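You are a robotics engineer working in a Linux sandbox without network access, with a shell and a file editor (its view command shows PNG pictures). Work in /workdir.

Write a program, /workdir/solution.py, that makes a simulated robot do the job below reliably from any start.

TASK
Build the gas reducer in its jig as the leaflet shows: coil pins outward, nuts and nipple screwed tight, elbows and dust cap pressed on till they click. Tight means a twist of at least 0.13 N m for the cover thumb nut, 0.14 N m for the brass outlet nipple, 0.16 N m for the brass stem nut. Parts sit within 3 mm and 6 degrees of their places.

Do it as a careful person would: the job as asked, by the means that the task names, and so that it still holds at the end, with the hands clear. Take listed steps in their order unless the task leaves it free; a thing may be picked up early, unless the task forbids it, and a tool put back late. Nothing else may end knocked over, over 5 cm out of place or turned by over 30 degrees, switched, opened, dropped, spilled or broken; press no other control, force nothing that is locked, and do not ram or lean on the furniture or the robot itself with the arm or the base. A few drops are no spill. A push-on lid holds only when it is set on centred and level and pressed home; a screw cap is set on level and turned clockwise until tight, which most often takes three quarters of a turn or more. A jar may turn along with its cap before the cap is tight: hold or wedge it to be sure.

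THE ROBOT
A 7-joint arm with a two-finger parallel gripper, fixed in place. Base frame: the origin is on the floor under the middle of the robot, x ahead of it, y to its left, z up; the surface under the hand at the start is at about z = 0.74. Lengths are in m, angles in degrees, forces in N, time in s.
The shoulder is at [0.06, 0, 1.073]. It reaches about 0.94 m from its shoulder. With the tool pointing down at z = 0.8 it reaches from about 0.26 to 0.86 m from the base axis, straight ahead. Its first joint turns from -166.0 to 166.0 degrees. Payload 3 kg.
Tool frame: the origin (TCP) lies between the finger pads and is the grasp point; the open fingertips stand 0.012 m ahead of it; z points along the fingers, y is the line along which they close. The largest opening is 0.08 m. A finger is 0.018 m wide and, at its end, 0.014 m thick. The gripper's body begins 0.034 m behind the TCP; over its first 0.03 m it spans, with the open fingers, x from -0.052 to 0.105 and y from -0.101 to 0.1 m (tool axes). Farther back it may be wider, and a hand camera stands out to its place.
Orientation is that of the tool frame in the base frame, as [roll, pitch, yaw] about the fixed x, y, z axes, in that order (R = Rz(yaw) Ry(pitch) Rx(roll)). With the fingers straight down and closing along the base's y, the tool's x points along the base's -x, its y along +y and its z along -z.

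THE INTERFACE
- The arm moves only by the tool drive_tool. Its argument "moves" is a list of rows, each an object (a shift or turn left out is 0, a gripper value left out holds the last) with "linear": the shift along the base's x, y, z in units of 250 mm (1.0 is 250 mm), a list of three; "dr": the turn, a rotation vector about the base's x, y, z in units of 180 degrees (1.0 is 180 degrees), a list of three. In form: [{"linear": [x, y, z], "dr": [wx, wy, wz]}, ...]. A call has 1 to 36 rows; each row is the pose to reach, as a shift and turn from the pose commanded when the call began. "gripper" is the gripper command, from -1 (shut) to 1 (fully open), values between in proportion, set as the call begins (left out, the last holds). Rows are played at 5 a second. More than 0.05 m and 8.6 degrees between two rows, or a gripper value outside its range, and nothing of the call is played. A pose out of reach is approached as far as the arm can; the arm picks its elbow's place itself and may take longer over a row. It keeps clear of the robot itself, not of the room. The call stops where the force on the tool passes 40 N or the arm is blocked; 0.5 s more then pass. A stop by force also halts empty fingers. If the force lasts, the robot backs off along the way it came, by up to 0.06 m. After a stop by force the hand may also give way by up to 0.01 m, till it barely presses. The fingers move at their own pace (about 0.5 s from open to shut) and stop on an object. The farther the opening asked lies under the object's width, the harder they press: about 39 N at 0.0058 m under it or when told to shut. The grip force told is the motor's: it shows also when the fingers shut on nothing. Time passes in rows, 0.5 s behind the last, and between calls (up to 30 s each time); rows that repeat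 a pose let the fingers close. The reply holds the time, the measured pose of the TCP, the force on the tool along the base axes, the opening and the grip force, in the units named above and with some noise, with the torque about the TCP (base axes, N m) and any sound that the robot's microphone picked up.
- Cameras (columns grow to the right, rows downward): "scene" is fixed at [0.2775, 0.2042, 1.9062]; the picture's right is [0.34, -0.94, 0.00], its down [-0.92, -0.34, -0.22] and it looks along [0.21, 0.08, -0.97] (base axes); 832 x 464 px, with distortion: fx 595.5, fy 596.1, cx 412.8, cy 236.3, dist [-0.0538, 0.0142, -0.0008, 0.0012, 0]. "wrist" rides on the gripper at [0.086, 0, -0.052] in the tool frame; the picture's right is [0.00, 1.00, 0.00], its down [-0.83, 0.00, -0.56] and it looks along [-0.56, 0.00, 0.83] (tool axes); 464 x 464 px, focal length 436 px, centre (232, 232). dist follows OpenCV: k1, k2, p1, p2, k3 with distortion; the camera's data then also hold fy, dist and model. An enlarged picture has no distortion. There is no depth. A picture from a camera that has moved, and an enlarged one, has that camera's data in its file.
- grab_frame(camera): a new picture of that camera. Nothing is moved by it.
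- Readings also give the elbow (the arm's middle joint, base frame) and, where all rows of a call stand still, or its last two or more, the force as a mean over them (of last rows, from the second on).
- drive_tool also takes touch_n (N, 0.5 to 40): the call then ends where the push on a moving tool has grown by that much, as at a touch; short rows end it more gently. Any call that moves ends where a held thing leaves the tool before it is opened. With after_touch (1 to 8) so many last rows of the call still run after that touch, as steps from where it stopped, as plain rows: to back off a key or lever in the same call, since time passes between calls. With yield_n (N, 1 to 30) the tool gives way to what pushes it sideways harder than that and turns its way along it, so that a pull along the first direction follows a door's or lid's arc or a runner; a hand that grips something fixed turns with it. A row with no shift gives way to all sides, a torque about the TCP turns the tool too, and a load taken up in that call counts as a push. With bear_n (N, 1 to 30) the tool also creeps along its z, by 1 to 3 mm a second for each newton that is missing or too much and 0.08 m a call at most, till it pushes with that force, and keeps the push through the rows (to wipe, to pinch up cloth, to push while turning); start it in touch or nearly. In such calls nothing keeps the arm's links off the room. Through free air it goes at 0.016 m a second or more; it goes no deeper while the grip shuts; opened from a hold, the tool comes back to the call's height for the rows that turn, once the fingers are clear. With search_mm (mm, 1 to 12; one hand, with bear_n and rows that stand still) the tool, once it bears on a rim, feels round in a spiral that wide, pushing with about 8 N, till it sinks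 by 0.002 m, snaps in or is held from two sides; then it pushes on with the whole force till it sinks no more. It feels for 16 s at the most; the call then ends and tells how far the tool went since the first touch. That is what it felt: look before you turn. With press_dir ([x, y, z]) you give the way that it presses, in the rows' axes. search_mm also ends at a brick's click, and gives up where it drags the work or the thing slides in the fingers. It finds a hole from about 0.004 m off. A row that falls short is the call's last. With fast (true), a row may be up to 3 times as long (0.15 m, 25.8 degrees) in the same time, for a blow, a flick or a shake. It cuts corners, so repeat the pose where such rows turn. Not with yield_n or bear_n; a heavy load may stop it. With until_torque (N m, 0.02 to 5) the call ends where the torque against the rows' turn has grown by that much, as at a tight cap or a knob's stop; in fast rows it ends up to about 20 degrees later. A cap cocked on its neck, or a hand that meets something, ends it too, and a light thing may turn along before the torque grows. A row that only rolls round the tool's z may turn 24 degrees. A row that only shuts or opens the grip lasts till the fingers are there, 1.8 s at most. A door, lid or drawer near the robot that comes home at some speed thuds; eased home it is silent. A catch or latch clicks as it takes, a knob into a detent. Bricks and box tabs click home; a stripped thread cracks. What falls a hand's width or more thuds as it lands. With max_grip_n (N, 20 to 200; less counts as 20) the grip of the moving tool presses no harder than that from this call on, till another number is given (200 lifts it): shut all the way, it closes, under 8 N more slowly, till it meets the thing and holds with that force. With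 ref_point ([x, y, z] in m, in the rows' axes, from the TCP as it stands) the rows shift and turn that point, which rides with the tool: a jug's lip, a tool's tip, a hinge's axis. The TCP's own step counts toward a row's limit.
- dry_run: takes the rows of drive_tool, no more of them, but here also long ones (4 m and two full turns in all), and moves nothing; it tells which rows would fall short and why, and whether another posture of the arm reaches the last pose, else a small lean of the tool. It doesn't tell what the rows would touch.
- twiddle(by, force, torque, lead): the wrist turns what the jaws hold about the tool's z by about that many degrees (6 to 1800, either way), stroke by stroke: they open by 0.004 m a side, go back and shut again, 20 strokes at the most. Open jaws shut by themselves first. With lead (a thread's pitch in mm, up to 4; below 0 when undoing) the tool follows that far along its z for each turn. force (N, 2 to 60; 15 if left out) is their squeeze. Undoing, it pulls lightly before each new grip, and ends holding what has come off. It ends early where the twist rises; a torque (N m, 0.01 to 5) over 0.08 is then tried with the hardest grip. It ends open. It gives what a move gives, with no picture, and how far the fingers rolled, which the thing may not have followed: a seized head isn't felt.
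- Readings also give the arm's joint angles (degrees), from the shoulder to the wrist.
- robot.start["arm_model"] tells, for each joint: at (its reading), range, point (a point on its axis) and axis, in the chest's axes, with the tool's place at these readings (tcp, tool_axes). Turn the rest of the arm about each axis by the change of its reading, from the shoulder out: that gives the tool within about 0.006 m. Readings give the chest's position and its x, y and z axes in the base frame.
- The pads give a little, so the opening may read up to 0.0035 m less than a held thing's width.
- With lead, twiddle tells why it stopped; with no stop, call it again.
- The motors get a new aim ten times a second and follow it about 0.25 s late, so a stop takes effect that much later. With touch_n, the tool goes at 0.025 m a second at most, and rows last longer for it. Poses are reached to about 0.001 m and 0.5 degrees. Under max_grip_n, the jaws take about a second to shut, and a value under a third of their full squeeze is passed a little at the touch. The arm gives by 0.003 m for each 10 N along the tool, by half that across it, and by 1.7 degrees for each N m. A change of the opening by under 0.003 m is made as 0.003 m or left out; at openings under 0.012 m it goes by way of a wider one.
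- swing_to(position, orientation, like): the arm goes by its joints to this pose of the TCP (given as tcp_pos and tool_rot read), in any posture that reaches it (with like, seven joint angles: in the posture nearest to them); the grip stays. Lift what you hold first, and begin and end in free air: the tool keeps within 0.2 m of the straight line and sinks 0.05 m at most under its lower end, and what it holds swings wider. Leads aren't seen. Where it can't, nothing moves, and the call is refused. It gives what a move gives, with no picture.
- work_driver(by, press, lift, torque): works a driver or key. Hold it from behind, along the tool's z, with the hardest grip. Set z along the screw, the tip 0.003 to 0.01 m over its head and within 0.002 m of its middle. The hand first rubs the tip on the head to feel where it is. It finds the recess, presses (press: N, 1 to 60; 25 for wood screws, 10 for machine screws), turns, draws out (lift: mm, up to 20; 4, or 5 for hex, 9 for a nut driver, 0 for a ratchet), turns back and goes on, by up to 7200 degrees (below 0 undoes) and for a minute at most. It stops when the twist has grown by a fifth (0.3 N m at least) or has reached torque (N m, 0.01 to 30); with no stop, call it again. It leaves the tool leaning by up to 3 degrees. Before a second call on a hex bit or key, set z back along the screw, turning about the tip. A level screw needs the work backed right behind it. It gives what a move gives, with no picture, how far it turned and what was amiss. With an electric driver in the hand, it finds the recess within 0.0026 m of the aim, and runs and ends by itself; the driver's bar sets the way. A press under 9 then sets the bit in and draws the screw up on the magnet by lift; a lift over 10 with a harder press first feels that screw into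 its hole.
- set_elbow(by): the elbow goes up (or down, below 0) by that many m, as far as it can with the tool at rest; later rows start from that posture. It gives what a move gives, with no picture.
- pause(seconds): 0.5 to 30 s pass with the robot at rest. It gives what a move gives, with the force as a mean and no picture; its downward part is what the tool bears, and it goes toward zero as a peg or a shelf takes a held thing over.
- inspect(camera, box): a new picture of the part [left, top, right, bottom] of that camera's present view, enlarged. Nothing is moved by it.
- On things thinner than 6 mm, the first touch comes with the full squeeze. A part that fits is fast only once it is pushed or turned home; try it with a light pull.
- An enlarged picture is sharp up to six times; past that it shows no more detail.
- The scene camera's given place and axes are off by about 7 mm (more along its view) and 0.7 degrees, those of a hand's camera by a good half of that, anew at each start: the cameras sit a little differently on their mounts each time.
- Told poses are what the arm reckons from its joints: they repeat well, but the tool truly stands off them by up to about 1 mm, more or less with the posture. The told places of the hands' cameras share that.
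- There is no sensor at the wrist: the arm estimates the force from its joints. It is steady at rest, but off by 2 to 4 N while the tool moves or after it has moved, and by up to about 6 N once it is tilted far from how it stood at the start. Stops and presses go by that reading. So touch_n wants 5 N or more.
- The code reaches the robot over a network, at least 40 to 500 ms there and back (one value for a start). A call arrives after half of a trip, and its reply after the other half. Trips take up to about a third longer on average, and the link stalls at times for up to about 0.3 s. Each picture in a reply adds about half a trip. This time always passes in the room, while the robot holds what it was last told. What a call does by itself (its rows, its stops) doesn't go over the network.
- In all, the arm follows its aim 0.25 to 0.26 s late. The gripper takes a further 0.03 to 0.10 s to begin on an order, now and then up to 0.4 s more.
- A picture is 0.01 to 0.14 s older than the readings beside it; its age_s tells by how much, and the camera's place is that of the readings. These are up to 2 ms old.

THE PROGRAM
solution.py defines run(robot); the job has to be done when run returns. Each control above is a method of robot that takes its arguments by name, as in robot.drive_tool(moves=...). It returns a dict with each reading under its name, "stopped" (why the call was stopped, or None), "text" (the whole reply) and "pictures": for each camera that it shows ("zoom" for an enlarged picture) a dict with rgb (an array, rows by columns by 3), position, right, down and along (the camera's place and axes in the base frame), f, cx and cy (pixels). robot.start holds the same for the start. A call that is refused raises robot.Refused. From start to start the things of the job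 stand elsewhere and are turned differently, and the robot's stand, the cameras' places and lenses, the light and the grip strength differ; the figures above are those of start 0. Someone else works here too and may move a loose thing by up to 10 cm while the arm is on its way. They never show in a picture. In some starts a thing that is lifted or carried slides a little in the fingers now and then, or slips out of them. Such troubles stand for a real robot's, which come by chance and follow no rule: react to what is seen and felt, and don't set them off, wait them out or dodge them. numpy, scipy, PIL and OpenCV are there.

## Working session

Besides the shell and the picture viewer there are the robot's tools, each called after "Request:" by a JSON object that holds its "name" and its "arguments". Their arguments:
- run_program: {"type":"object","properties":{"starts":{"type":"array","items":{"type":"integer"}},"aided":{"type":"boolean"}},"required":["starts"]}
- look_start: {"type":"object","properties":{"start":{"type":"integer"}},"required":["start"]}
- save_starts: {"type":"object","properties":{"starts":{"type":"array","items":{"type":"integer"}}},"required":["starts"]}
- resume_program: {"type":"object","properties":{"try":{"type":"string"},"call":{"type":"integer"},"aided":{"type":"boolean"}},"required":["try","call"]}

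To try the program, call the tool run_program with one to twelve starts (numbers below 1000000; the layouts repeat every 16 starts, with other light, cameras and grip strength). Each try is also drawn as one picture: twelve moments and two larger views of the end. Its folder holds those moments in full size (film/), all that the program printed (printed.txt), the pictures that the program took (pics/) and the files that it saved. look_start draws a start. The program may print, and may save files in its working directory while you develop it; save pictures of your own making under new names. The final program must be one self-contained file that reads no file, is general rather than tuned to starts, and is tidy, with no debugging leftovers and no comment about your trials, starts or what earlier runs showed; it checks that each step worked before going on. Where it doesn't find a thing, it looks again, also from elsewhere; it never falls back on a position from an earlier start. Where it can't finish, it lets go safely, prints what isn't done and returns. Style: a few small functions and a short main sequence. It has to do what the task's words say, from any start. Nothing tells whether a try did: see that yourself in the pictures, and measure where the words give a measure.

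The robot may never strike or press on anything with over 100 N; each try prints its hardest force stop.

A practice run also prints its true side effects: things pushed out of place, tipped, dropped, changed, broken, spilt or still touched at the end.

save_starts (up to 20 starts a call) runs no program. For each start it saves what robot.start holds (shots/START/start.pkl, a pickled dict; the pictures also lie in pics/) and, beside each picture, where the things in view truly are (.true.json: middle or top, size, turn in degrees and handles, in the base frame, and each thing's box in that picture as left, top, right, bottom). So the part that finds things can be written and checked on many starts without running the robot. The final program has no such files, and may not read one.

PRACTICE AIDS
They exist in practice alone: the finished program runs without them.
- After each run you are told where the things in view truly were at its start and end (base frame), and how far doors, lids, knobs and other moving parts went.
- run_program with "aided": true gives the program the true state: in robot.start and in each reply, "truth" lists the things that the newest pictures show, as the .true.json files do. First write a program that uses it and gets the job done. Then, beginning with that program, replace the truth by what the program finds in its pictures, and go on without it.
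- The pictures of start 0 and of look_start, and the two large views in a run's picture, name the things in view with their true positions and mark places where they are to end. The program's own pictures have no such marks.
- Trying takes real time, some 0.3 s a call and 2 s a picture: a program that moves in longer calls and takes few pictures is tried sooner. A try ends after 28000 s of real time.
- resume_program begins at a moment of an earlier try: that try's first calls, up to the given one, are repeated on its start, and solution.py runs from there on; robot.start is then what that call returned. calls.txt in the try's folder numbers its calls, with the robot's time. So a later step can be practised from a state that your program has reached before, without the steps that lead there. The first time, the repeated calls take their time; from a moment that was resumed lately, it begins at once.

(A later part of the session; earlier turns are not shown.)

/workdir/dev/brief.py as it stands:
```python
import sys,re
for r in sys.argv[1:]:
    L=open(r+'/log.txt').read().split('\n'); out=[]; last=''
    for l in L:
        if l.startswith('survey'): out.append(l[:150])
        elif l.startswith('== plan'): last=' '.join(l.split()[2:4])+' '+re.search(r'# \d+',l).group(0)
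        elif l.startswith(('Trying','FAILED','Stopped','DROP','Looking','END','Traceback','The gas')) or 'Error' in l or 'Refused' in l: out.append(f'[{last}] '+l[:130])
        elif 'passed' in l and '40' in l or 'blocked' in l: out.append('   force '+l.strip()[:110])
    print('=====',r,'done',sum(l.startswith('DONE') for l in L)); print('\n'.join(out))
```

Request:
{"name": "run_program", "arguments": {"starts": [16,17,19,21,22,24,25,26,27,28,30,31]}}

```text
start 16: the program ran to its end; ended at 2281 s after 616 calls; force stops 1, the hardest at 40 N; side effects: none; picture: runs/021_start16/film.png
truly, at the start (base frame, m): brass valve seat middle [0.69, -0.011, 0.749], turned 5.0 degrees; narrow lever spring middle [0.505, 0.212, 0.749], turned 70.0 degrees; rocker lever middle [0.606, 0.08, 0.746], turned 161.0 degrees; lugged cover gasket middle [0.221, 0.484, 0.753], turned -35.0 degrees; main diaphragm middle [0.341, 0.606, 0.748], turned -48.0 degrees; wide cover spring middle [0.541, 0.25, 0.75], turned 120.0 degrees; copper outlet washer middle [0.637, 0.267, 0.77], turned -44.0 degrees; gauze inlet strainer middle [0.653, 0.421, 0.746], turned 135.0 degrees; blue reducer coil middle [0.455, 0.168, 0.76], turned -83.0 degrees; steel coil washer middle [0.675, 0.23, 0.77], turned -44.0 degrees; cover thumb nut middle [0.39, 0.231, 0.748], turned 50.0 degrees; cover thumb nut middle [0.76, -0.052, 0.748], turned -18.0 degrees; cover thumb nut middle [0.707, 0.059, 0.748], turned 162.0 degrees; cover thumb nut middle [0.553, 0.161, 0.748], turned 99.0 degrees; water elbow middle [0.868, 0.289, 0.75], turned -54.0 degrees; water elbow middle [0.844, 0.366, 0.75], turned -42.0 degrees
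truly, at the end (base frame, m): lugged cover gasket middle [0.495, 0.424, 0.797], turned -45.0 degrees; main diaphragm middle [0.495, 0.424, 0.805], turned -45.0 degrees; domed cover middle [0.495, 0.424, 0.813], turned -45.0 degrees; blue reducer coil middle [0.419, 0.5, 0.806], turned -136.0 degrees; steel coil washer middle [0.423, 0.496, 0.826], turned -46.0 degrees; cover thumb nut middle [0.495, 0.499, 0.811], turned 0.0 degrees; cover thumb nut middle [0.42, 0.424, 0.811], turned -50.0 degrees; cover thumb nut middle [0.494, 0.349, 0.811], turned 164.0 degrees; cover thumb nut middle [0.57, 0.424, 0.811], turned 66.0 degrees; water elbow middle [0.448, 0.314, 0.793], turned -45.0 degrees; water elbow middle [0.384, 0.379, 0.793], turned -45.0 degrees; brass outlet nipple middle [0.425, 0.355, 0.807], turned -109.0 degrees; inlet dust cap middle [0.561, 0.357, 0.794], turned -20.0 degrees; brass stem nut middle [0.423, 0.496, 0.835], turned 112.0 degrees; bare reducer casting middle [0.473, 0.412, 0.79], turned -45.0 degrees; gasket rest middle [0.221, 0.484, 0.746], turned -37.0 degrees

start 17: the program ran to its end; ended at 1973 s after 554 calls; force stops 0; side effects: none; picture: runs/021_start17/film.png
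truly, at the start (base frame, m): brass valve seat middle [0.714, -0.131, 0.749], turned -19.0 degrees; narrow lever spring middle [0.783, -0.095, 0.749], turned -62.0 degrees; rocker lever middle [0.485, -0.01, 0.746], turned -53.0 degrees; lugged cover gasket middle [0.222, 0.358, 0.753], turned -48.0 degrees; main diaphragm middle [0.357, 0.557, 0.748], turned 143.0 degrees; wide cover spring middle [0.351, 0.166, 0.75], turned 93.0 degrees; domed cover middle [0.085, 0.521, 0.754], turned 25.0 degrees; copper outlet washer middle [0.631, 0.136, 0.77], turned -45.0 degrees; gauze inlet strainer middle [0.6, 0.367, 0.755], turned 103.0 degrees; blue reducer coil middle [0.275, 0.217, 0.76], turned 69.0 degrees; steel coil washer middle [0.668, 0.099, 0.77], turned -45.0 degrees; cover thumb nut middle [0.717, -0.039, 0.748], turned 12.0 degrees; cover thumb nut middle [0.544, -0.069, 0.748], turned 35.0 degrees; cover thumb nut middle [0.434, 0.057, 0.748], turned 62.0 degrees; cover thumb nut middle [0.466, 0.084, 0.748], turned -166.0 degrees; water elbow middle [0.566, 0.111, 0.75], turned 125.0 degrees
truly, at the end (base frame, m): lugged cover gasket middle [0.495, 0.282, 0.797], turned -45.0 degrees; main diaphragm middle [0.495, 0.282, 0.805], turned 135.0 degrees; domed cover middle [0.495, 0.282, 0.813], turned 45.0 degrees; blue reducer coil middle [0.419, 0.358, 0.806], turned -135.0 degrees; steel coil washer middle [0.423, 0.355, 0.826], turned -38.0 degrees; cover thumb nut middle [0.495, 0.207, 0.811], turned 5.0 degrees; cover thumb nut middle [0.495, 0.357, 0.811], turned -13.0 degrees; cover thumb nut middle [0.42, 0.282, 0.811], turned 55.0 degrees; cover thumb nut middle [0.57, 0.282, 0.811], turned 164.0 degrees; water elbow middle [0.384,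 0.236, 0.793], turned -45.0 degrees; water elbow middle [0.449, 0.171, 0.793], turned -45.0 degrees; brass outlet nipple middle [0.426, 0.213, 0.807], turned -46.0 degrees; inlet dust cap middle [0.561, 0.216, 0.794], turned 161.0 degrees; brass stem nut middle [0.423, 0.354, 0.835], turned 126.0 degrees; bare reducer casting middle [0.474, 0.27, 0.79], turned -45.0 degrees; gasket rest middle [0.222, 0.358, 0.746], turned -50.0 degrees

start 19: the program ran to its end; ended at 2442 s after 697 calls; force stops 0; side effects: none; picture: runs/021_start19/film.png
truly, at the start (base frame, m): brass valve seat middle [0.776, 0.214, 0.749], turned 148.0 degrees; narrow lever spring middle [0.553, 0.013, 0.749], turned -18.0 degrees; rocker lever middle [0.459, 0.165, 0.746], turned 17.0 degrees; lugged cover gasket middle [0.13, 0.49, 0.753], turned -40.0 degrees; main diaphragm middle [0.241, 0.631, 0.748], turned 46.0 degrees; wide cover spring middle [0.69, 0.099, 0.75], turned 52.0 degrees; domed cover middle [0.074, 0.703, 0.754], turned 30.0 degrees; copper outlet washer middle [0.56, 0.277, 0.77], turned -45.0 degrees; gauze inlet strainer middle [0.434, 0.077, 0.755], turned 18.0 degrees; blue reducer coil middle [0.573, 0.449, 0.76], turned 32.0 degrees; steel coil washer middle [0.598, 0.24, 0.77], turned -45.0 degrees; cover thumb nut middle [0.681, 0.036, 0.748], turned -60.0 degrees; cover thumb nut middle [0.181, 0.374, 0.748], turned 123.0 degrees; cover thumb nut middle [0.53, 0.076, 0.748], turned -81.0 degrees; cover thumb nut middle [0.345, 0.2, 0.748], turned -160.0 degrees; water elbow middle [0.501, 0.524, 0.75], turned 110.0 degrees
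truly, at the end (base frame, m): lugged cover gasket middle [0.424, 0.424, 0.797], turned -45.0 degrees; main diaphragm middle [0.425, 0.424, 0.805], turned 45.0 degrees; domed cover middle [0.425, 0.425, 0.813], turned 45.0 degrees; blue reducer coil middle [0.348, 0.499, 0.806], turned -135.0 degrees; steel coil washer middle [0.353, 0.497, 0.826], turned -45.0 degrees; cover thumb nut middle [0.424, 0.499, 0.811], turned -97.0 degrees; cover thumb nut middle [0.425, 0.349, 0.811], turned 117.0 degrees; cover thumb nut middle [0.499, 0.425, 0.811], turned -141.0 degrees; cover thumb nut middle [0.349, 0.424, 0.811], turned 180.0 degrees; water elbow middle [0.562, 0.396, 0.757], turned 163.0 degrees; brass outlet nipple middle [0.355, 0.354, 0.807], turned -48.0 degrees; inlet dust cap middle [0.491, 0.358, 0.794], turned -9.0 degrees; brass stem nut middle [0.352, 0.496, 0.835], turned -134.0 degrees; bare reducer casting middle [0.403, 0.412, 0.79], turned -45.0 degrees; leaflet middle [0.588, 0.656, 0.873], turned -50.0 degrees; gasket rest middle [0.13, 0.49, 0.746], turned -42.0 degrees

start 21: the program ran to its end; ended at 2442 s after 846 calls; force stops 2, the hardest at 40 N; side effects: none; picture: runs/021_start21/film.png
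truly, at the start (base frame, m): brass valve seat middle [0.797, 0.267, 0.749], turned 103.0 degrees; narrow lever spring middle [0.555, 0.499, 0.749], turned 112.0 degrees; rocker lever middle [0.441, 0.138, 0.746], turned 23.0 degrees; lugged cover gasket middle [0.187, 0.432, 0.753], turned -46.0 degrees; main diaphragm middle [0.344, 0.604, 0.748], turned -49.0 degrees; wide cover spring middle [0.722, 0.356, 0.75], turned 1.0 degrees; domed cover middle [0.16, 0.675, 0.754], turned 111.0 degrees; copper outlet washer middle [0.595, 0.242, 0.77], turned -45.0 degrees; gauze inlet strainer middle [0.711, 0.045, 0.755], turned -65.0 degrees; blue reducer coil middle [0.563, 0.039, 0.76], turned 67.0 degrees; steel coil washer middle [0.633, 0.204, 0.77], turned -45.0 degrees; cover thumb nut middle [0.617, 0.072, 0.748], turned -30.0 degrees; cover thumb nut middle [0.583, 0.134, 0.748], turned 170.0 degrees; cover thumb nut middle [0.326, 0.253, 0.748], turned 111.0 degrees; cover thumb nut middle [0.881, 0.193, 0.748], turned -165.0 degrees; water elbow middle [0.738, 0.257, 0.75], turned -38.0 degrees
truly, at the end (base frame, m):

start 22: the program ran to its end; ended at 2123 s after 611 calls; force stops 0; side effects: none; picture: runs/021_start22/film.png
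truly, at the start (base frame, m): brass valve seat middle [0.723, 0.033, 0.749], turned 48.0 degrees; narrow lever spring middle [0.305, 0.374, 0.749], turned 159.0 degrees; rocker lever middle [0.427, 0.185, 0.746], turned -38.0 degrees; lugged cover gasket middle [0.197, 0.53, 0.753], turned -25.0 degrees; main diaphragm middle [0.381, 0.633, 0.748], turned -62.0 degrees; wide cover spring middle [0.342, 0.335, 0.75], turned 35.0 degrees; domed cover middle [0.233, 0.777, 0.754], turned 44.0 degrees; copper outlet washer middle [0.631, 0.277, 0.77], turned -45.0 degrees; gauze inlet strainer middle [0.774, 0.054, 0.755], turned -10.0 degrees; blue reducer coil middle [0.649, 0.465, 0.76], turned -152.0 degrees; steel coil washer middle [0.668, 0.24, 0.77], turned -45.0 degrees; cover thumb nut middle [0.322, 0.296, 0.748], turned 100.0 degrees; cover thumb nut middle [0.504, 0.198, 0.748], turned 3.0 degrees; cover thumb nut middle [0.541, 0.221, 0.748], turned -165.0 degrees; cover thumb nut middle [0.4, 0.261, 0.748], turned 126.0 degrees; water elbow middle [0.581, 0.141, 0.75], turned 91.0 degrees
truly, at the end (base frame, m): lugged cover gasket middle [0.495, 0.424, 0.797], turned -45.0 degrees; main diaphragm middle [0.495, 0.424, 0.805], turned -45.0 degrees; domed cover middle [0.495, 0.425, 0.813], turned 45.0 degrees; copper outlet washer middle [0.426, 0.354, 0.787], turned -51.0 degrees; blue reducer coil middle [0.419, 0.5, 0.806], turned -137.0 degrees; steel coil washer middle [0.421, 0.496, 0.826], turned -40.0 degrees; cover thumb nut middle [0.57, 0.425, 0.811], turned 71.0 degrees; cover thumb nut middle [0.42, 0.424, 0.811], turned -17.0 degrees; cover thumb nut middle [0.495, 0.349, 0.811], turned -169.0 degrees; cover thumb nut middle [0.495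, 0.499, 0.811], turned 87.0 degrees; water elbow middle [0.385, 0.378, 0.793], turned -44.0 degrees; water elbow middle [0.45, 0.313, 0.793], turned -45.0 degrees; brass outlet nipple middle [0.426, 0.355, 0.807], turned -47.0 degrees; inlet dust cap middle [0.562, 0.358, 0.794], turned -14.0 degrees; brass stem nut middle [0.422, 0.496, 0.835], turned 16.0 degrees; bare reducer casting middle [0.474, 0.412, 0.79], turned -45.0 degrees

start 24: the program ran to its end; ended at 1940 s after 546 calls; force stops 1, the hardest at 40 N; side effects: none; picture: runs/021_start24/film.png
truly, at the start (base frame, m): brass valve seat middle [0.749, 0.295, 0.749], turned -33.0 degrees; narrow lever spring middle [0.666, 0.387, 0.749], turned 121.0 degrees; rocker lever middle [0.697, -0.18, 0.746], turned 138.0 degrees; lugged cover gasket middle [0.265, 0.398, 0.753], turned -36.0 degrees; main diaphragm middle [0.408, 0.525, 0.748], turned 130.0 degrees; wide cover spring middle [0.593, 0.055, 0.75], turned 159.0 degrees; domed cover middle [0.19, 0.64, 0.754], turned -6.0 degrees; copper outlet washer middle [0.666, 0.171, 0.77], turned -45.0 degrees; gauze inlet strainer middle [0.535, 0.02, 0.755], turned -10.0 degrees; blue reducer coil middle [0.309, 0.265, 0.76], turned 80.0 degrees; steel coil washer middle [0.704, 0.134, 0.77], turned -45.0 degrees; cover thumb nut middle [0.512, 0.106, 0.748], turned 36.0 degrees; cover thumb nut middle [0.805, 0.285, 0.748], turned -174.0 degrees; cover thumb nut middle [0.79, 0.234, 0.748], turned -19.0 degrees; cover thumb nut middle [0.898, 0.049, 0.748], turned -51.0 degrees; water elbow middle [0.452, 0.136, 0.75], turned 42.0 degrees
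truly, at the end (base frame, m): main diaphragm middle [0.531, 0.317, 0.805], turned 135.0 degrees; domed cover middle [0.531, 0.317, 0.813], turned -45.0 degrees; copper outlet washer middle [0.461, 0.248, 0.787], turned -48.0 degrees; blue reducer coil middle [0.455, 0.394, 0.806], turned -137.0 degrees; steel coil washer middle [0.459, 0.389, 0.826], turned -151.0 degrees; cover thumb nut middle [0.53, 0.242, 0.811], turned 39.0 degrees; cover thumb nut middle [0.606, 0.317, 0.811], turned -145.0 degrees; cover thumb nut middle [0.456, 0.317, 0.811], turned -44.0 degrees; cover thumb nut middle [0.531, 0.392, 0.811], turned -99.0 degrees; water elbow middle [0.42, 0.272, 0.793], turned -46.0 degrees; water elbow middle [0.484, 0.207, 0.793], turned -45.0 degrees; brass outlet nipple middle [0.461, 0.248, 0.807], turned -107.0 degrees; inlet dust cap middle [0.597, 0.25, 0.794], turned -149.0 degrees; brass stem nut middle [0.459, 0.389, 0.835], turned 165.0 degrees; bare reducer casting middle [0.509, 0.305, 0.79], turned -45.0 degrees; gasket rest middle [0.265, 0.398, 0.746], turned -38.0 degrees

start 25: the program ran to its end; ended at 2147 s after 548 calls; force stops 0; side effects: none; picture: runs/021_start25/film.png
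truly, at the start (base frame, m): brass valve seat middle [0.557, 0.447, 0.749], turned -145.0 degrees; narrow lever spring middle [0.63, 0.075, 0.749], turned -31.0 degrees; rocker lever middle [0.799, 0.151, 0.746], turned -15.0 degrees; lugged cover gasket middle [0.162, 0.5, 0.753], turned -45.0 degrees; main diaphragm middle [0.294, 0.609, 0.748], turned -57.0 degrees; wide cover spring middle [0.735, 0.022, 0.75], turned -95.0 degrees; domed cover middle [0.068, 0.639, 0.754], turned 135.0 degrees; copper outlet washer middle [0.604, 0.307, 0.77], turned -46.0 degrees; gauze inlet strainer middle [0.493, 0.195, 0.755], turned -125.0 degrees; blue reducer coil middle [0.307, 0.25, 0.76], turned 113.0 degrees; steel coil washer middle [0.641, 0.269, 0.77], turned -46.0 degrees; cover thumb nut middle [0.611, -0.062, 0.748], turned -66.0 degrees; cover thumb nut middle [0.48, 0.243, 0.748], turned -21.0 degrees; cover thumb nut middle [0.504, -0.004, 0.748], turned -124.0 degrees; cover thumb nut middle [0.546, 0.072, 0.748], turned -161.0 degrees; water elbow middle [0.503, 0.305, 0.751], turned 17.0 degrees
truly, at the end (base frame, m): lugged cover gasket middle [0.425, 0.424, 0.797], turned -45.0 degrees; main diaphragm middle [0.424, 0.424, 0.805], turned -45.0 degrees; domed cover middle [0.424, 0.423, 0.813], turned 135.0 degrees; blue reducer coil middle [0.349, 0.5, 0.806], turned -136.0 degrees; steel coil washer middle [0.353, 0.497, 0.826], turned -48.0 degrees; cover thumb nut middle [0.424, 0.349, 0.811], turned -65.0 degrees; cover thumb nut middle [0.349, 0.424, 0.811], turned -43.0 degrees; cover thumb nut middle [0.424, 0.499, 0.811], turned -174.0 degrees; cover thumb nut middle [0.499, 0.424, 0.811], turned 169.0 degrees; water elbow middle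 [0.378, 0.313, 0.793], turned -45.0 degrees; water elbow middle [0.314, 0.378, 0.793], turned -45.0 degrees; brass outlet nipple middle [0.355, 0.354, 0.807], turned -45.0 degrees; inlet dust cap middle [0.491, 0.357, 0.794], turned -3.0 degrees; brass stem nut middle [0.352, 0.496, 0.835], turned -142.0 degrees; bare reducer casting middle [0.403, 0.412, 0.79], turned -45.0 degrees; gasket rest middle [0.162, 0.5, 0.746], turned -47.0 degrees

start 26: the program ran to its end; ended at 2122 s after 532 calls; force stops 0; side effects: none; picture: runs/021_start26/film.png
truly, at the start (base frame, m): brass valve seat middle [0.747, 0.151, 0.749], turned 24.0 degrees; narrow lever spring middle [0.716, 0.359, 0.749], turned 119.0 degrees; rocker lever middle [0.492, 0.3, 0.746], turned 140.0 degrees; lugged cover gasket middle [0.158, 0.568, 0.753], turned -39.0 degrees; main diaphragm middle [0.276, 0.725, 0.748], turned -48.0 degrees; wide cover spring middle [0.335, 0.346, 0.75], turned 41.0 degrees; domed cover middle [0.152, 0.823, 0.754], turned 47.0 degrees; copper outlet washer middle [0.558, 0.321, 0.77], turned -42.0 degrees; gauze inlet strainer middle [0.56, 0.199, 0.755], turned -41.0 degrees; blue reducer coil middle [0.277, 0.326, 0.76], turned -156.0 degrees; steel coil washer middle [0.598, 0.285, 0.77], turned -42.0 degrees; cover thumb nut middle [0.539, 0.105, 0.748], turned 20.0 degrees; cover thumb nut middle [0.571, 0.496, 0.748], turned -86.0 degrees; cover thumb nut middle [0.618, 0.446, 0.748], turned 120.0 degrees; cover thumb nut middle [0.507, 0.205, 0.748], turned 17.0 degrees; water elbow middle [0.797, 0.249, 0.75], turned 146.0 degrees
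truly, at the end (base frame, m): lugged cover gasket middle [0.425, 0.495, 0.797], turned -45.0 degrees; main diaphragm middle [0.424, 0.495, 0.805], turned -44.0 degrees; domed cover middle [0.425, 0.495, 0.813], turned 135.0 degrees; blue reducer coil middle [0.348, 0.571, 0.806], turned -135.0 degrees; steel coil washer middle [0.353, 0.567, 0.826], turned -46.0 degrees; cover thumb nut middle [0.425, 0.42, 0.811], turned 15.0 degrees; cover thumb nut middle [0.349, 0.495, 0.811], turned -109.0 degrees; cover thumb nut middle [0.499, 0.496, 0.811], turned 101.0 degrees; cover thumb nut middle [0.424, 0.57, 0.811], turned -17.0 degrees; water elbow middle [0.379, 0.384, 0.793], turned -45.0 degrees; water elbow middle [0.314, 0.449, 0.793], turned -45.0 degrees; brass outlet nipple middle [0.355, 0.425, 0.807], turned -44.0 degrees; inlet dust cap middle [0.491, 0.429, 0.794], turned -53.0 degrees; brass stem nut middle [0.352, 0.567, 0.835], turned 176.0 degrees; bare reducer casting middle [0.403, 0.483, 0.79], turned -45.0 degrees; gasket rest middle [0.158, 0.568, 0.746], turned -41.0 degrees

start 27: the program ran to its end; ended at 1959 s after 551 calls; force stops 1, the hardest at 40 N; side effects: none; picture: runs/021_start27/film.png
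truly, at the start (base frame, m): brass valve seat middle [0.491, 0.229, 0.749], turned 5.0 degrees; narrow lever spring middle [0.85, 0.177, 0.749], turned -31.0 degrees; rocker lever middle [0.579, 0.015, 0.746], turned -26.0 degrees; lugged cover gasket middle [0.179, 0.439, 0.753], turned -44.0 degrees; main diaphragm middle [0.244, 0.684, 0.748], turned 152.0 degrees; wide cover spring middle [0.525, 0.252, 0.75], turned 140.0 degrees; domed cover middle [0.05, 0.549, 0.754], turned 148.0 degrees; copper outlet washer middle [0.56, 0.206, 0.77], turned -45.0 degrees; gauze inlet strainer middle [0.342, 0.155, 0.755], turned 162.0 degrees; blue reducer coil middle [0.274, 0.214, 0.76], turned -71.0 degrees; steel coil washer middle [0.598, 0.169, 0.77], turned -45.0 degrees; cover thumb nut middle [0.492, 0.041, 0.748], turned -2.0 degrees; cover thumb nut middle [0.813, 0.112, 0.748], turned 136.0 degrees; cover thumb nut middle [0.72, 0.052, 0.748], turned -149.0 degrees; cover thumb nut middle [0.373, 0.181, 0.748], turned -65.0 degrees; water elbow middle [0.762, 0.218, 0.75], turned 38.0 degrees
truly, at the end (base frame, m): domed cover middle [0.424, 0.353, 0.813], turned 135.0 degrees; blue reducer coil middle [0.348, 0.429, 0.806], turned -135.0 degrees; steel coil washer middle [0.353, 0.424, 0.826], turned -40.0 degrees; cover thumb nut middle [0.349, 0.352, 0.811], turned -24.0 degrees; cover thumb nut middle [0.424, 0.427, 0.811], turned 180.0 degrees; brass stem nut middle [0.352, 0.425, 0.835], turned -172.0 degrees; bare reducer casting middle [0.403, 0.34, 0.79], turned -45.0 degrees; gasket rest middle [0.179, 0.439, 0.746], turned -46.0 degrees; leaflet middle [0.628, 0.498, 0.873], turned -34.0 degrees; drilled parts block middle [0.637, 0.17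, 0.756], turned -45.0 degrees

start 28: the program ran to its end; ended at 1971 s after 546 calls; force stops 2, the hardest at 40 N; side effects: none; picture: runs/021_start28/film.png
truly, at the start (base frame, m): brass valve seat middle [0.677, 0.048, 0.749], turned -173.0 degrees; narrow lever spring middle [0.433, 0.122, 0.749], turned -107.0 degrees; rocker lever middle [0.322, 0.228, 0.746], turned 79.0 degrees; lugged cover gasket middle [0.206, 0.451, 0.753], turned -57.0 degrees; main diaphragm middle [0.371, 0.556, 0.748], turned -62.0 degrees; wide cover spring middle [0.494, 0.141, 0.75], turned -151.0 degrees; domed cover middle [0.074, 0.618, 0.754], turned -51.0 degrees; copper outlet washer middle [0.637, 0.22, 0.77], turned -42.0 degrees; gauze inlet strainer middle [0.817, 0.299, 0.755], turned -143.0 degrees; blue reducer coil middle [0.281, 0.301, 0.76], turned 3.0 degrees; steel coil washer middle [0.676, 0.185, 0.77], turned -42.0 degrees; cover thumb nut middle [0.561, 0.447, 0.748], turned -58.0 degrees; cover thumb nut middle [0.872, 0.241, 0.748], turned -84.0 degrees; cover thumb nut middle [0.482, 0.091, 0.748], turned 41.0 degrees; cover thumb nut middle [0.833, 0.093, 0.748], turned 136.0 degrees; water elbow middle [0.6, 0.004, 0.75], turned -169.0 degrees
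truly, at the end (base frame, m): domed cover middle [0.494, 0.354, 0.813], turned -45.0 degrees; copper outlet washer middle [0.426, 0.284, 0.787], turned -44.0 degrees; blue reducer coil middle [0.418, 0.429, 0.806], turned -136.0 degrees; steel coil washer middle [0.423, 0.425, 0.826], turned -44.0 degrees; cover thumb nut middle [0.495, 0.278, 0.811], turned -65.0 degrees; cover thumb nut middle [0.42, 0.353, 0.811], turned 105.0 degrees; cover thumb nut middle [0.494, 0.428, 0.811], turned 27.0 degrees; cover thumb nut middle [0.57, 0.354, 0.811], turned 101.0 degrees; water elbow middle [0.384, 0.307, 0.793], turned -44.0 degrees; water elbow middle [0.45, 0.243, 0.793], turned -45.0 degrees; brass outlet nipple middle [0.426, 0.284, 0.807], turned -105.0 degrees; inlet dust cap middle [0.562, 0.287, 0.794], turned 28.0 degrees; brass stem nut middle [0.422, 0.425, 0.835], turned 69.0 degrees; bare reducer casting middle [0.474, 0.341, 0.79], turned -45.0 degrees; gasket rest middle [0.206, 0.451, 0.746], turned -59.0 degrees; leaflet middle [0.676, 0.571, 0.873], turned -52.0 degrees

start 30: the program ran to its end; ended at 2550 s after 881 calls; force stops 1, the hardest at 40 N; side effects: rd body was pushed out of place; picture: runs/021_start30/film.png
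truly, at the start (base frame, m): brass valve seat middle [0.689, -0.179, 0.749], turned -129.0 degrees; narrow lever spring middle [0.646, 0.025, 0.749], turned -84.0 degrees; rocker lever middle [0.56, 0.076, 0.746], turned -42.0 degrees; lugged cover gasket middle [0.22, 0.331, 0.753], turned -37.0 degrees; main diaphragm middle [0.348, 0.489, 0.748], turned -31.0 degrees; wide cover spring middle [0.455, 0.019, 0.75], turned 169.0 degrees; domed cover middle [0.145, 0.676, 0.754], turned 144.0 degrees; copper outlet washer middle [0.631, 0.136, 0.77], turned -45.0 degrees; gauze inlet strainer middle [0.745, -0.135, 0.755], turned 153.0 degrees; blue reducer coil middle [0.603, -0.008, 0.76], turned -152.0 degrees; steel coil washer middle [0.668, 0.099, 0.77], turned -45.0 degrees; cover thumb nut middle [0.425, 0.109, 0.748], turned 140.0 degrees; cover thumb nut middle [0.49, 0.055, 0.748], turned 67.0 degrees; cover thumb nut middle [0.883, 0.164, 0.748], turned 144.0 degrees; cover thumb nut middle [0.646, -0.11, 0.748], turned 124.0 degrees; water elbow middle [0.818, -0.084, 0.75], turned 166.0 degrees
truly, at the end (base frame, m): lugged cover gasket middle [0.331, 0.477, 0.795], turned -22.0 degrees; main diaphragm middle [0.332, 0.477, 0.804], turned -22.0 degrees; domed cover middle [0.332, 0.477, 0.812], turned 157.0 degrees; blue reducer coil middle [0.233, 0.518, 0.806], turned -113.0 degrees; steel coil washer middle [0.239, 0.516, 0.826], turned 172.0 degrees; cover thumb nut middle [0.361, 0.408, 0.812], turned 155.0 degrees; cover thumb nut middle [0.401, 0.506, 0.805], turned 65.0 degrees; cover thumb nut middle [0.263, 0.449, 0.814], turned 151.0 degrees; cover thumb nut middle [0.303, 0.546, 0.807], turned 112.0 degrees; water elbow middle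 [0.332, 0.357, 0.798], turned -23.0 degrees; water elbow middle [0.247, 0.392, 0.8], turned -22.0 degrees; brass outlet nipple middle [0.295, 0.386, 0.812], turned -23.0 degrees; inlet dust cap middle [0.418, 0.44, 0.791], turned -24.0 degrees; brass stem nut middle [0.239, 0.518, 0.835], turned 177.0 degrees

start 31: the program ran to its end; ended at 2007 s after 513 calls; force stops 0; side effects: none; picture: runs/021_start31/film.png
truly, at the start (base frame, m): brass valve seat middle [0.585, 0.118, 0.749], turned -114.0 degrees; narrow lever spring middle [0.579, 0.052, 0.749], turned 52.0 degrees; rocker lever middle [0.491, 0.181, 0.746], turned -38.0 degrees; lugged cover gasket middle [0.084, 0.463, 0.753], turned -43.0 degrees; main diaphragm middle [0.265, 0.614, 0.748], turned -44.0 degrees; wide cover spring middle [0.58, 0.383, 0.75], turned -160.0 degrees; domed cover middle [0.089, 0.709, 0.754], turned 68.0 degrees; copper outlet washer middle [0.525, 0.242, 0.77], turned -45.0 degrees; gauze inlet strainer middle [0.615, 0.335, 0.755], turned -109.0 degrees; blue reducer coil middle [0.293, 0.237, 0.76], turned -128.0 degrees; steel coil washer middle [0.562, 0.204, 0.77], turned -45.0 degrees; cover thumb nut middle [0.162, 0.299, 0.748], turned 7.0 degrees; cover thumb nut middle [0.521, -0.001, 0.748], turned 87.0 degrees; cover thumb nut middle [0.438, 0.136, 0.748], turned 122.0 degrees; cover thumb nut middle [0.768, 0.101, 0.748], turned -145.0 degrees; water elbow middle [0.709, -0.058, 0.75], turned -90.0 degrees
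truly, at the end (base frame, m): lugged cover gasket middle [0.389, 0.388, 0.797], turned -45.0 degrees; main diaphragm middle [0.389, 0.388, 0.805], turned -45.0 degrees; domed cover middle [0.389, 0.388, 0.813], turned 45.0 degrees; blue reducer coil middle [0.313, 0.464, 0.806], turned -135.0 degrees; steel coil washer middle [0.317, 0.46, 0.826], turned -45.0 degrees; cover thumb nut middle [0.314, 0.388, 0.811], turned -23.0 degrees; cover thumb nut middle [0.389, 0.313, 0.811], turned 67.0 degrees; cover thumb nut middle [0.389, 0.463, 0.811], turned 90.0 degrees; cover thumb nut middle [0.464, 0.388, 0.811], turned -165.0 degrees; water elbow middle [0.343, 0.277, 0.793], turned -46.0 degrees; water elbow middle [0.278, 0.342, 0.793], turned -45.0 degrees; brass outlet nipple middle [0.32, 0.319, 0.807], turned -47.0 degrees; inlet dust cap middle [0.456, 0.321, 0.794], turned -121.0 degrees; brass stem nut middle [0.317, 0.46, 0.835], turned -23.0 degrees; bare reducer casting middle [0.368, 0.376, 0.79], turned -45.0 degrees; gasket rest middle [0.084, 0.463, 0.746], turned -45.0 degrees
```

```bash
cd /workdir; python dev/brief.py runs/021_start* | cut -c1-170
```

```text
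===== runs/021_start16 done 20
survey 191.5 missing ['gasket'] extra [] weak []
   force #191 drive {'gripper': -0.32} t 477.0 [389.6 231.6 791.9] F [-0.6, 1.3, 0.5] gap 79.2 0.1 j [ 20  15  12 154 -
[thumb nut # 188] Trying again, since the arm was stopped: stopped in row 1: the force on the tool passed its limit at 40 N (the readings are from a
[stem nut # 597] END real 5773 cpu 282 robot 2280.5
===== runs/021_start17 done 20
survey 188.8 missing [] extra [] weak [('wide spring', 0.33), ('narrow spring', 0.3)]
[diaphragm True # 150] Trying again, since the fingers missed the diaphragm.
[stem nut # 536] END real 5449 cpu 252 robot 1972.8
===== runs/021_start19 done 19
survey 181.4 missing ['gasket'] extra [] weak []
[elbow True # 473] Trying again, since the part slipped out of the fingers.
[elbow False # 494] Trying again, since the elbow is not where it was.
[elbow False # 506] Trying again, since the elbow is not where it was.
[elbow False # 506] Trying again, since the elbow is not where it was.
[elbow False # 528] Trying again, since the elbow is not where it was.
[elbow False # 540] Trying again, since the elbow is not where it was.
[elbow False # 552] Trying again, since the elbow is not where it was.
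[elbow False # 564] Trying again, since the elbow is not where it was.
[elbow False # 574] Trying again, since the elbow is not where it was.
[elbow False # 586] Trying again, since the elbow is not where it was.
[elbow False # 601] Trying again, since the elbow is not where it was.
[elbow False # 613] Trying again, since the elbow is not where it was.
[elbow False # 613] FAILED elbow the elbow cannot be fitted
[stem nut # 666] Trying again, since the stem nut is not where it was.
[stem nut # 677] END real 6068 cpu 477 robot 2441.7
===== runs/021_start21 done 19
survey 185.7 missing [] extra [] weak []
[narrow spring # 88] Trying again, since the narrow spring is not where it was.
[valve seat # 116] Trying again, since the valve seat does not go in.
[cover True # 231] Trying again, since the part slipped out of the fingers.
   force #380 drive {'touch_n': 8} t 1440.3 [391.4 319.8 800.3] F [0.5, 0.2, -0.2] gap 22.9 26.9 j [ 50  18  -5 144   5
[elbow True # 549] Trying again, since the elbow has slid in the fingers.
[stem nut # 658] Trying again, since the part slipped out of the fingers.
   force #800 drive {'gripper': -0.2} t 2369.6 [193.6 637.4 752.8] F [-0.6, -1.0, 2.2] gap 31.7 0.1 j [ 66  47  12 101 
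[stem nut # 831] FAILED stem nut the stem nut cannot be fitted
[stem nut # 831] END real 6024 cpu 339 robot 2442.1
===== runs/021_start22 done 20
survey 169.8 missing ['gasket', 'stem nut'] extra [] weak []
[narrow spring # 70] Trying again, since the narrow spring is not where it was.
[valve seat # 96] Trying again, since the valve seat does not go in.
[valve seat # 128] Trying again, since the valve seat does not go in.
[coil True # 525] Trying again, since the part slipped out of the fingers.
[coil True # 542] Trying again, since the part slipped out of the fingers.
[stem nut # 592] END real 5423 cpu 279 robot 2122.8
===== runs/021_start24 done 20
survey 178.1 missing [] extra [] weak [('narrow spring', 0.32)]
   force #538 twidd {'by': 1800, 'force': 15, 'torque': 0.24, 'lead': 1.0} t 1900.8 [456.8 390.7 840.7] F [0.4, -1.2, 0
[stem nut # 526] END real 5427 cpu 241 robot 1939.5
===== runs/021_start25 done 20
survey 212.3 missing ['gasket'] extra [] weak [('narrow spring', 0.35)]
[stem nut # 530] END real 5522 cpu 255 robot 2147.0
===== runs/021_start26 done 20
survey 200.3 missing [] extra [] weak []
[coil True # 468] Trying again, since the coil is not where it was.
[stem nut # 511] END real 5369 cpu 257 robot 2121.5
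===== runs/021_start27 done 20
survey 190.8 missing ['cover'] extra [] weak [('narrow spring', 0.33)]
   force #318 drive {'gripper': -1.0} t 1227.7 [434.3  35.1 758.4] F [-2.1, 3.0, 0.3] gap 28.1 8.9 j [  20   20   -8  1
[stem nut # 531] END real 5476 cpu 252 robot 1959.0
===== runs/021_start28 done 20
survey 195.0 missing [] extra [] weak [('narrow spring', 0.35), ('thumb nut', 0.22)]
   force #110 drive {'touch_n': 8} t 254.0 [470.9 376.8 785.2] F [-0.7, 0.7, -0.3] gap 14.8 23.4 j [ 22  32  19 124 -22
[thumb nut # 204] Trying again, since the thumb nut is not where it was.
   force #333 drive {'gripper': -0.17} t 1282.7 [425.3 284.2 799.7] F [0.0, 0.8, -1.1] gap 33.1 0.1 j [ 44  18  -5 144 
[stem nut # 526] END real 5199 cpu 254 robot 1971.2
===== runs/021_start30 done 19
survey 183.9 missing ['thumb nut'] extra [] weak [('wide spring', 0.34)]
[elbow False # 447] Trying again, since the part slipped out of the fingers.
[steel washer # 530] Trying again, since the part slipped out of the fingers.
[steel washer # 561] Trying again, since the hand cannot get at the steel washer.
   force #613 twidd {'by': 1800, 'force': 15, 'torque': 0.24, 'lead': 1.0} t 2023.2 [422.2 353.9 840. ] F [-2.7, -0.4, 
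[stem nut # 600] Trying again, since the stem nut does not get tight.
[stem nut # 635] Trying again, since the part slipped out of the fingers.
[stem nut # 663] Trying again, since the hand cannot get at the stem nut.
[stem nut # 663] FAILED stem nut no stem nut is to be found
[stem nut # 663] END real 6553 cpu 355 robot 2550.2
===== runs/021_start31 done 20
survey 211.1 missing [] extra [] weak [('wide spring', 0.35)]
[stem nut # 494] END real 5357 cpu 248 robot 2006.4
```

```bash
cd /workdir && sed -n '/== plan steel washer/,$p' runs/021_start30/log.txt | grep -v "tumbled\|changes\| d \[.*match 0...$" | cut -c1-330 | head -70
```

```text
== plan steel washer True t 1741.0 # 530 at [668.  99. 769.] tilt 0 tool [120.  -0.  -0.] -> [422. 354. 826.] [120.   0.  -0.] w 24 e 1.7 cpu 0.7
    #534 drive {'touch_n': 8} t 1752.0 [666.4  99.4 778.7] F [-1.3, -0.8, 0.9] gap 31.3 0.1 j [   7   38    3  112   -3   31 -109] 
    #535 drive {'gripper': -1.0} t 1753.2 [666.4  99.4 778.7] F [-1.3, -0.7, 1.0] gap 21.4 26.8 j [   7   38    3  112   -3   31 -109] 
    #536 drive {} t 1754.5 [665.9 100.1 869.3] F [-0.9, -0.4, -1.5] gap 0.0 19.4 j [   6   27    4  114   -3   39 -109] stopped in row 4: the held thing left the tool; the commanded pose is now the measured one
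Trying again, since the part slipped out of the fingers.
 rec m121 [563. 724.] 26 None 2.0
   m129 second look [688.  91. 759.] tilt 0 match 0.71
== plan steel washer False t 1793.0 # 561 at [688.  91. 759.] tilt 0 NO WAY
Trying again, since the hand cannot get at the steel washer.
   m139 second look [688.  92. 760.] tilt 1 match 0.65
== plan steel washer True t 1827.5 # 584 at [688.  92. 760.] tilt 1 tool [135.   0.  -0.] -> [422. 355. 826.] [135.   1.   0.] w 24 e 2.3 cpu 0.4
    #588 drive {'touch_n': 8} t 1839.4 [687.7  91.4 772.2] F [-1.1, -0.3, 1.2] gap 31.3 0.0 j [   1   41    8  106   -9   32 -122] 
    #589 drive {'gripper': -1.0} t 1840.6 [687.6  91.1 772.1] F [-2.2, -1.2, 1.4] gap 21.4 27.0 j [   1   41    8  106   -9   33 -122] 
   m142 hand d [ 0.1 -0.8  0.2] [-0.5  1.3 -0. ] drift [-0.2  0.4 -0.3] matches [0.46 0.73 0.68 0.73]
    #593 drive {'touch_n': 8} t 1849.2 [421.1 353.8 837.9] F [1.0, 1.1, 1.6] gap 21.4 26.5 j [ 25  18  18 137 -12  26 -82] 
  lowered True off [-0.7 -0.2 -0.9] z 86.0
   m144 check d [0.6 0.6 0.5] [-0.1  0.1  0. ] drift [-1.5  0.  -1.2] matches [0.33 0.75 0.   0.66]
DONE steel washer 1862.8
== plan stem nut True t 1862.8 # 600 at [524.  10. 747.] tilt 0 tool [21. -0. -0.] -> [422. 354. 829.] [15. -0. -0.] w 24 e 0.0 cpu 0.2
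    #605 drive {'touch_n': 8} t 1874.0 [524.   11.2 752.6] F [-0.7, 0.4, 1.6] gap 31.3 0.0 j [  7  27  -4 141  10  12 -27] 
    #606 drive {'gripper': -1.0} t 1875.3 [524.3  10.5 752.8] F [-1.6, -0.1, 1.0] gap 21.8 26.8 j [  8  27  -5 141  10  12 -27] 
   m146 hand d [-0.5  0.8 -0.8] [-0.3 -0.  -0. ] drift [ 0.2 -0.4  0.3] matches [0.43 0.75 0.73 0.73]
    #610 drive {'touch_n': 8} t 1883.6 [421.8 354.4 846.5] F [0.3, 0.1, 1.3] gap 21.8 26.8 j [ 38  16   6 136  -4  28  32] stopped in row 4: TOUCH
  lowered True off [0.1 0.4 4. ] z 94.7
    #611 twidd {'by': 1800, 'force': 15, 'torque': 0.24, 'lead': 1.0} t 1944.5 [422.  353.9 842.1] F [-0.9, 0.2, -1.4] gap 34.9 0.1 j [ 87  22 -40 135  30  32 118] fingers rolled: 1010.0 | strokes: 7
    #612 twidd {'by': 1800, 'force': 15, 'torque': 0.24, 'lead': 1.0} t 2012.5 [422.6 353.9 839.4] F [-0.8, 0.7, 0.9] gap 34.9 0.1 j [ 56  17 -10 136   9  27  75] fingers rolled: 841.0 | strokes: 7
    #613 twidd {'by': 1800, 'force': 15, 'torque': 0.24, 'lead': 1.0} t 2023.2 [422.2 353.9 840. ] F [-2.7, -0.4, 0.3] gap 23.6 7.1 j [ 68  18 -22 136  16  28  65] stopped: the force on the tool passed its limit at 40 N (the readings are from after the stop); the commanded pose is now the measured one | fingers rolled: 42.0 | st
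    #614 twidd {'by': 1800, 'force': 15, 'torque': 0.24, 'lead': 1.0} t 2092.5 [422.  353.6 840.2] F [-0.5, -1.3, 1.0] gap 36.4 0.0 j [ 29  17  15 136  -8  26 -41] fingers rolled: 599.0 | strokes: 8
    #615 twidd {'by': 1800, 'force': 15, 'torque': 0.24, 'lead': 1.0} t 2161.9 [422.2 354.2 841.7] F [-0.1, 0.6, -0.8] gap 35.3 0.1 j [103  31 -56 133  46  37 118] fingers rolled: 911.0 | strokes: 7
Trying again, since the stem nut does not get tight.
    #618 set_e {'by': 0.2} t 2164.7 [422.  354.5 869.6] F [-1.1, -0.9, 0.0] gap 35.3 0.0 j [111  31 -65 133  46  42 119] out of reach, approached as far as the arm can: row 1
   m152 second look [422. 356. 834.] tilt 1 match 0.50
== plan stem nut True t 2189.1 # 635 at [422. 356. 834.] tilt 1 tool [15. -0.  0.] -> [422. 355. 829.] [15.  1. -0.] w 24 e 0.1 cpu 0.2
    #639 drive {'touch_n': 8} t 2200.1 [422.9 355.6 839.1] F [-2.1, -0.9, 1.1] gap 30.6 0.0 j [105  34 -58 132  49  38  -4] 
    #640 drive {'gripper': -1.0} t 2201.3 [422.7 355.1 839.2] F [-0.4, -1.3, -1.2] gap 23.2 27.1 j [105  34 -58 133  49  38  -4] 
    #641 drive {} t 2202.8 [423.9 357.2 867.7] F [-2.0, 1.7, 3.4] gap 0.0 21.3 j [108  30 -62 132  43  42   0] stopped in row 4: the held thing left the tool; the commanded pose is now the measured one
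Trying again, since the part slipped out of the fingers.
    #644 set_e {'by': 0.2} t 2206.3 [423.  356.8 894.9] F [0.5, -0.8, -0.7] gap 20.0 0.0 j [ 91  14 -46 135  18  37  17] out of reach, approached as far as the arm can: row 1
 rec m155 [374. 202.] 9 None 2.7
 rec m156 [374. 204.] 10 ('narrow spring', 0.23, 'tilt', 15) 2.6
   m164 second look [502. 193. 747.] tilt 2 match 0.50
== plan stem nut False t 2235.1 # 663 at [502. 193. 747.] tilt 2 NO WAY
Trying again, since the hand cannot get at the stem nut.
    #666 set_e {'by': 0.2} t 2242.0 [496.5 302.1 994.3] F [-3.4, 0.3, -1.2] gap 79.9 0.1 j [ 62  17 -26 108  -4  80 -26] out of reach, approached as far as the arm can: row 1
 rec m166 [549. 356.] 42 None 0.5
 rec m167 [506. 406.] 14 ('steel washer', 0.27, 'tilt', 12) 3.1
 rec m168 [549. 356.] 42 None 0.5
 rec m169 [484. 417.] 22 None 0.7
   m176 second look [421. 350. 847.] tilt 3 match 0.62
== rough [100.  -0.   0.] w 27 e 2.7
    #693 drive {'touch_n': 8} t 2281.5 [421.  350.  850.2] F [-0.8, 0.0, -1.3] gap 33.7 0.1 j [ 61  16 -16 136   9  29 -62] 
    #694 drive {'gripper': -1.0} t 2282.7 [420.9 350.4 850.2] F [-1.1, 2.2, -1.4] gap 23.0 27.5 j [ 61  16 -16 137  10  29 -63] 
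    #695 drive {} t 2285.6 [178.2 539.6 870.6] F [-0.2, 0.2, 0.6] gap 0.0 21.5 j [ 76  18   2 127  -2  35 -80] stopped in row 11: the held thing left the tool; the commanded pose is now the measured one
   m184 second look [536. 325. 795.] tilt 114 match 0.28
   m185 second look [422. 185. 753.] tilt 75 match 0.20
   m186 second look [412. 215. 817.] tilt 107 match 0.20
 rec m187 [483. 419.] 20 None 0.7
 rec m188 [482. 420.] 21 None 0.8
 rec m189 [485. 417.] 25 None 0.8
 rec m190 [495. 407.] 38 None 0.6
 rec m191 [1114.  137.] 13 None 0.9
 rec m192 [489. 413.] 31 None 0.6
   m198 second look [536. 325. 797.] tilt 113 match 0.26
   m199 second look [426. 195. 800.] tilt 101 match 0.21
   m200 second look [443. 364. 786.] tilt 105 match 0.21
 rec m201 [485. 417.] 23 None 0.7
 rec m202 [480. 422.] 17 None 1.0
 rec m203 [486. 417.] 27 None 0.7
 rec m204 [491. 411.] 32 None 0.6
 rec m205 [1115.  137.] 12 None 0.7
```

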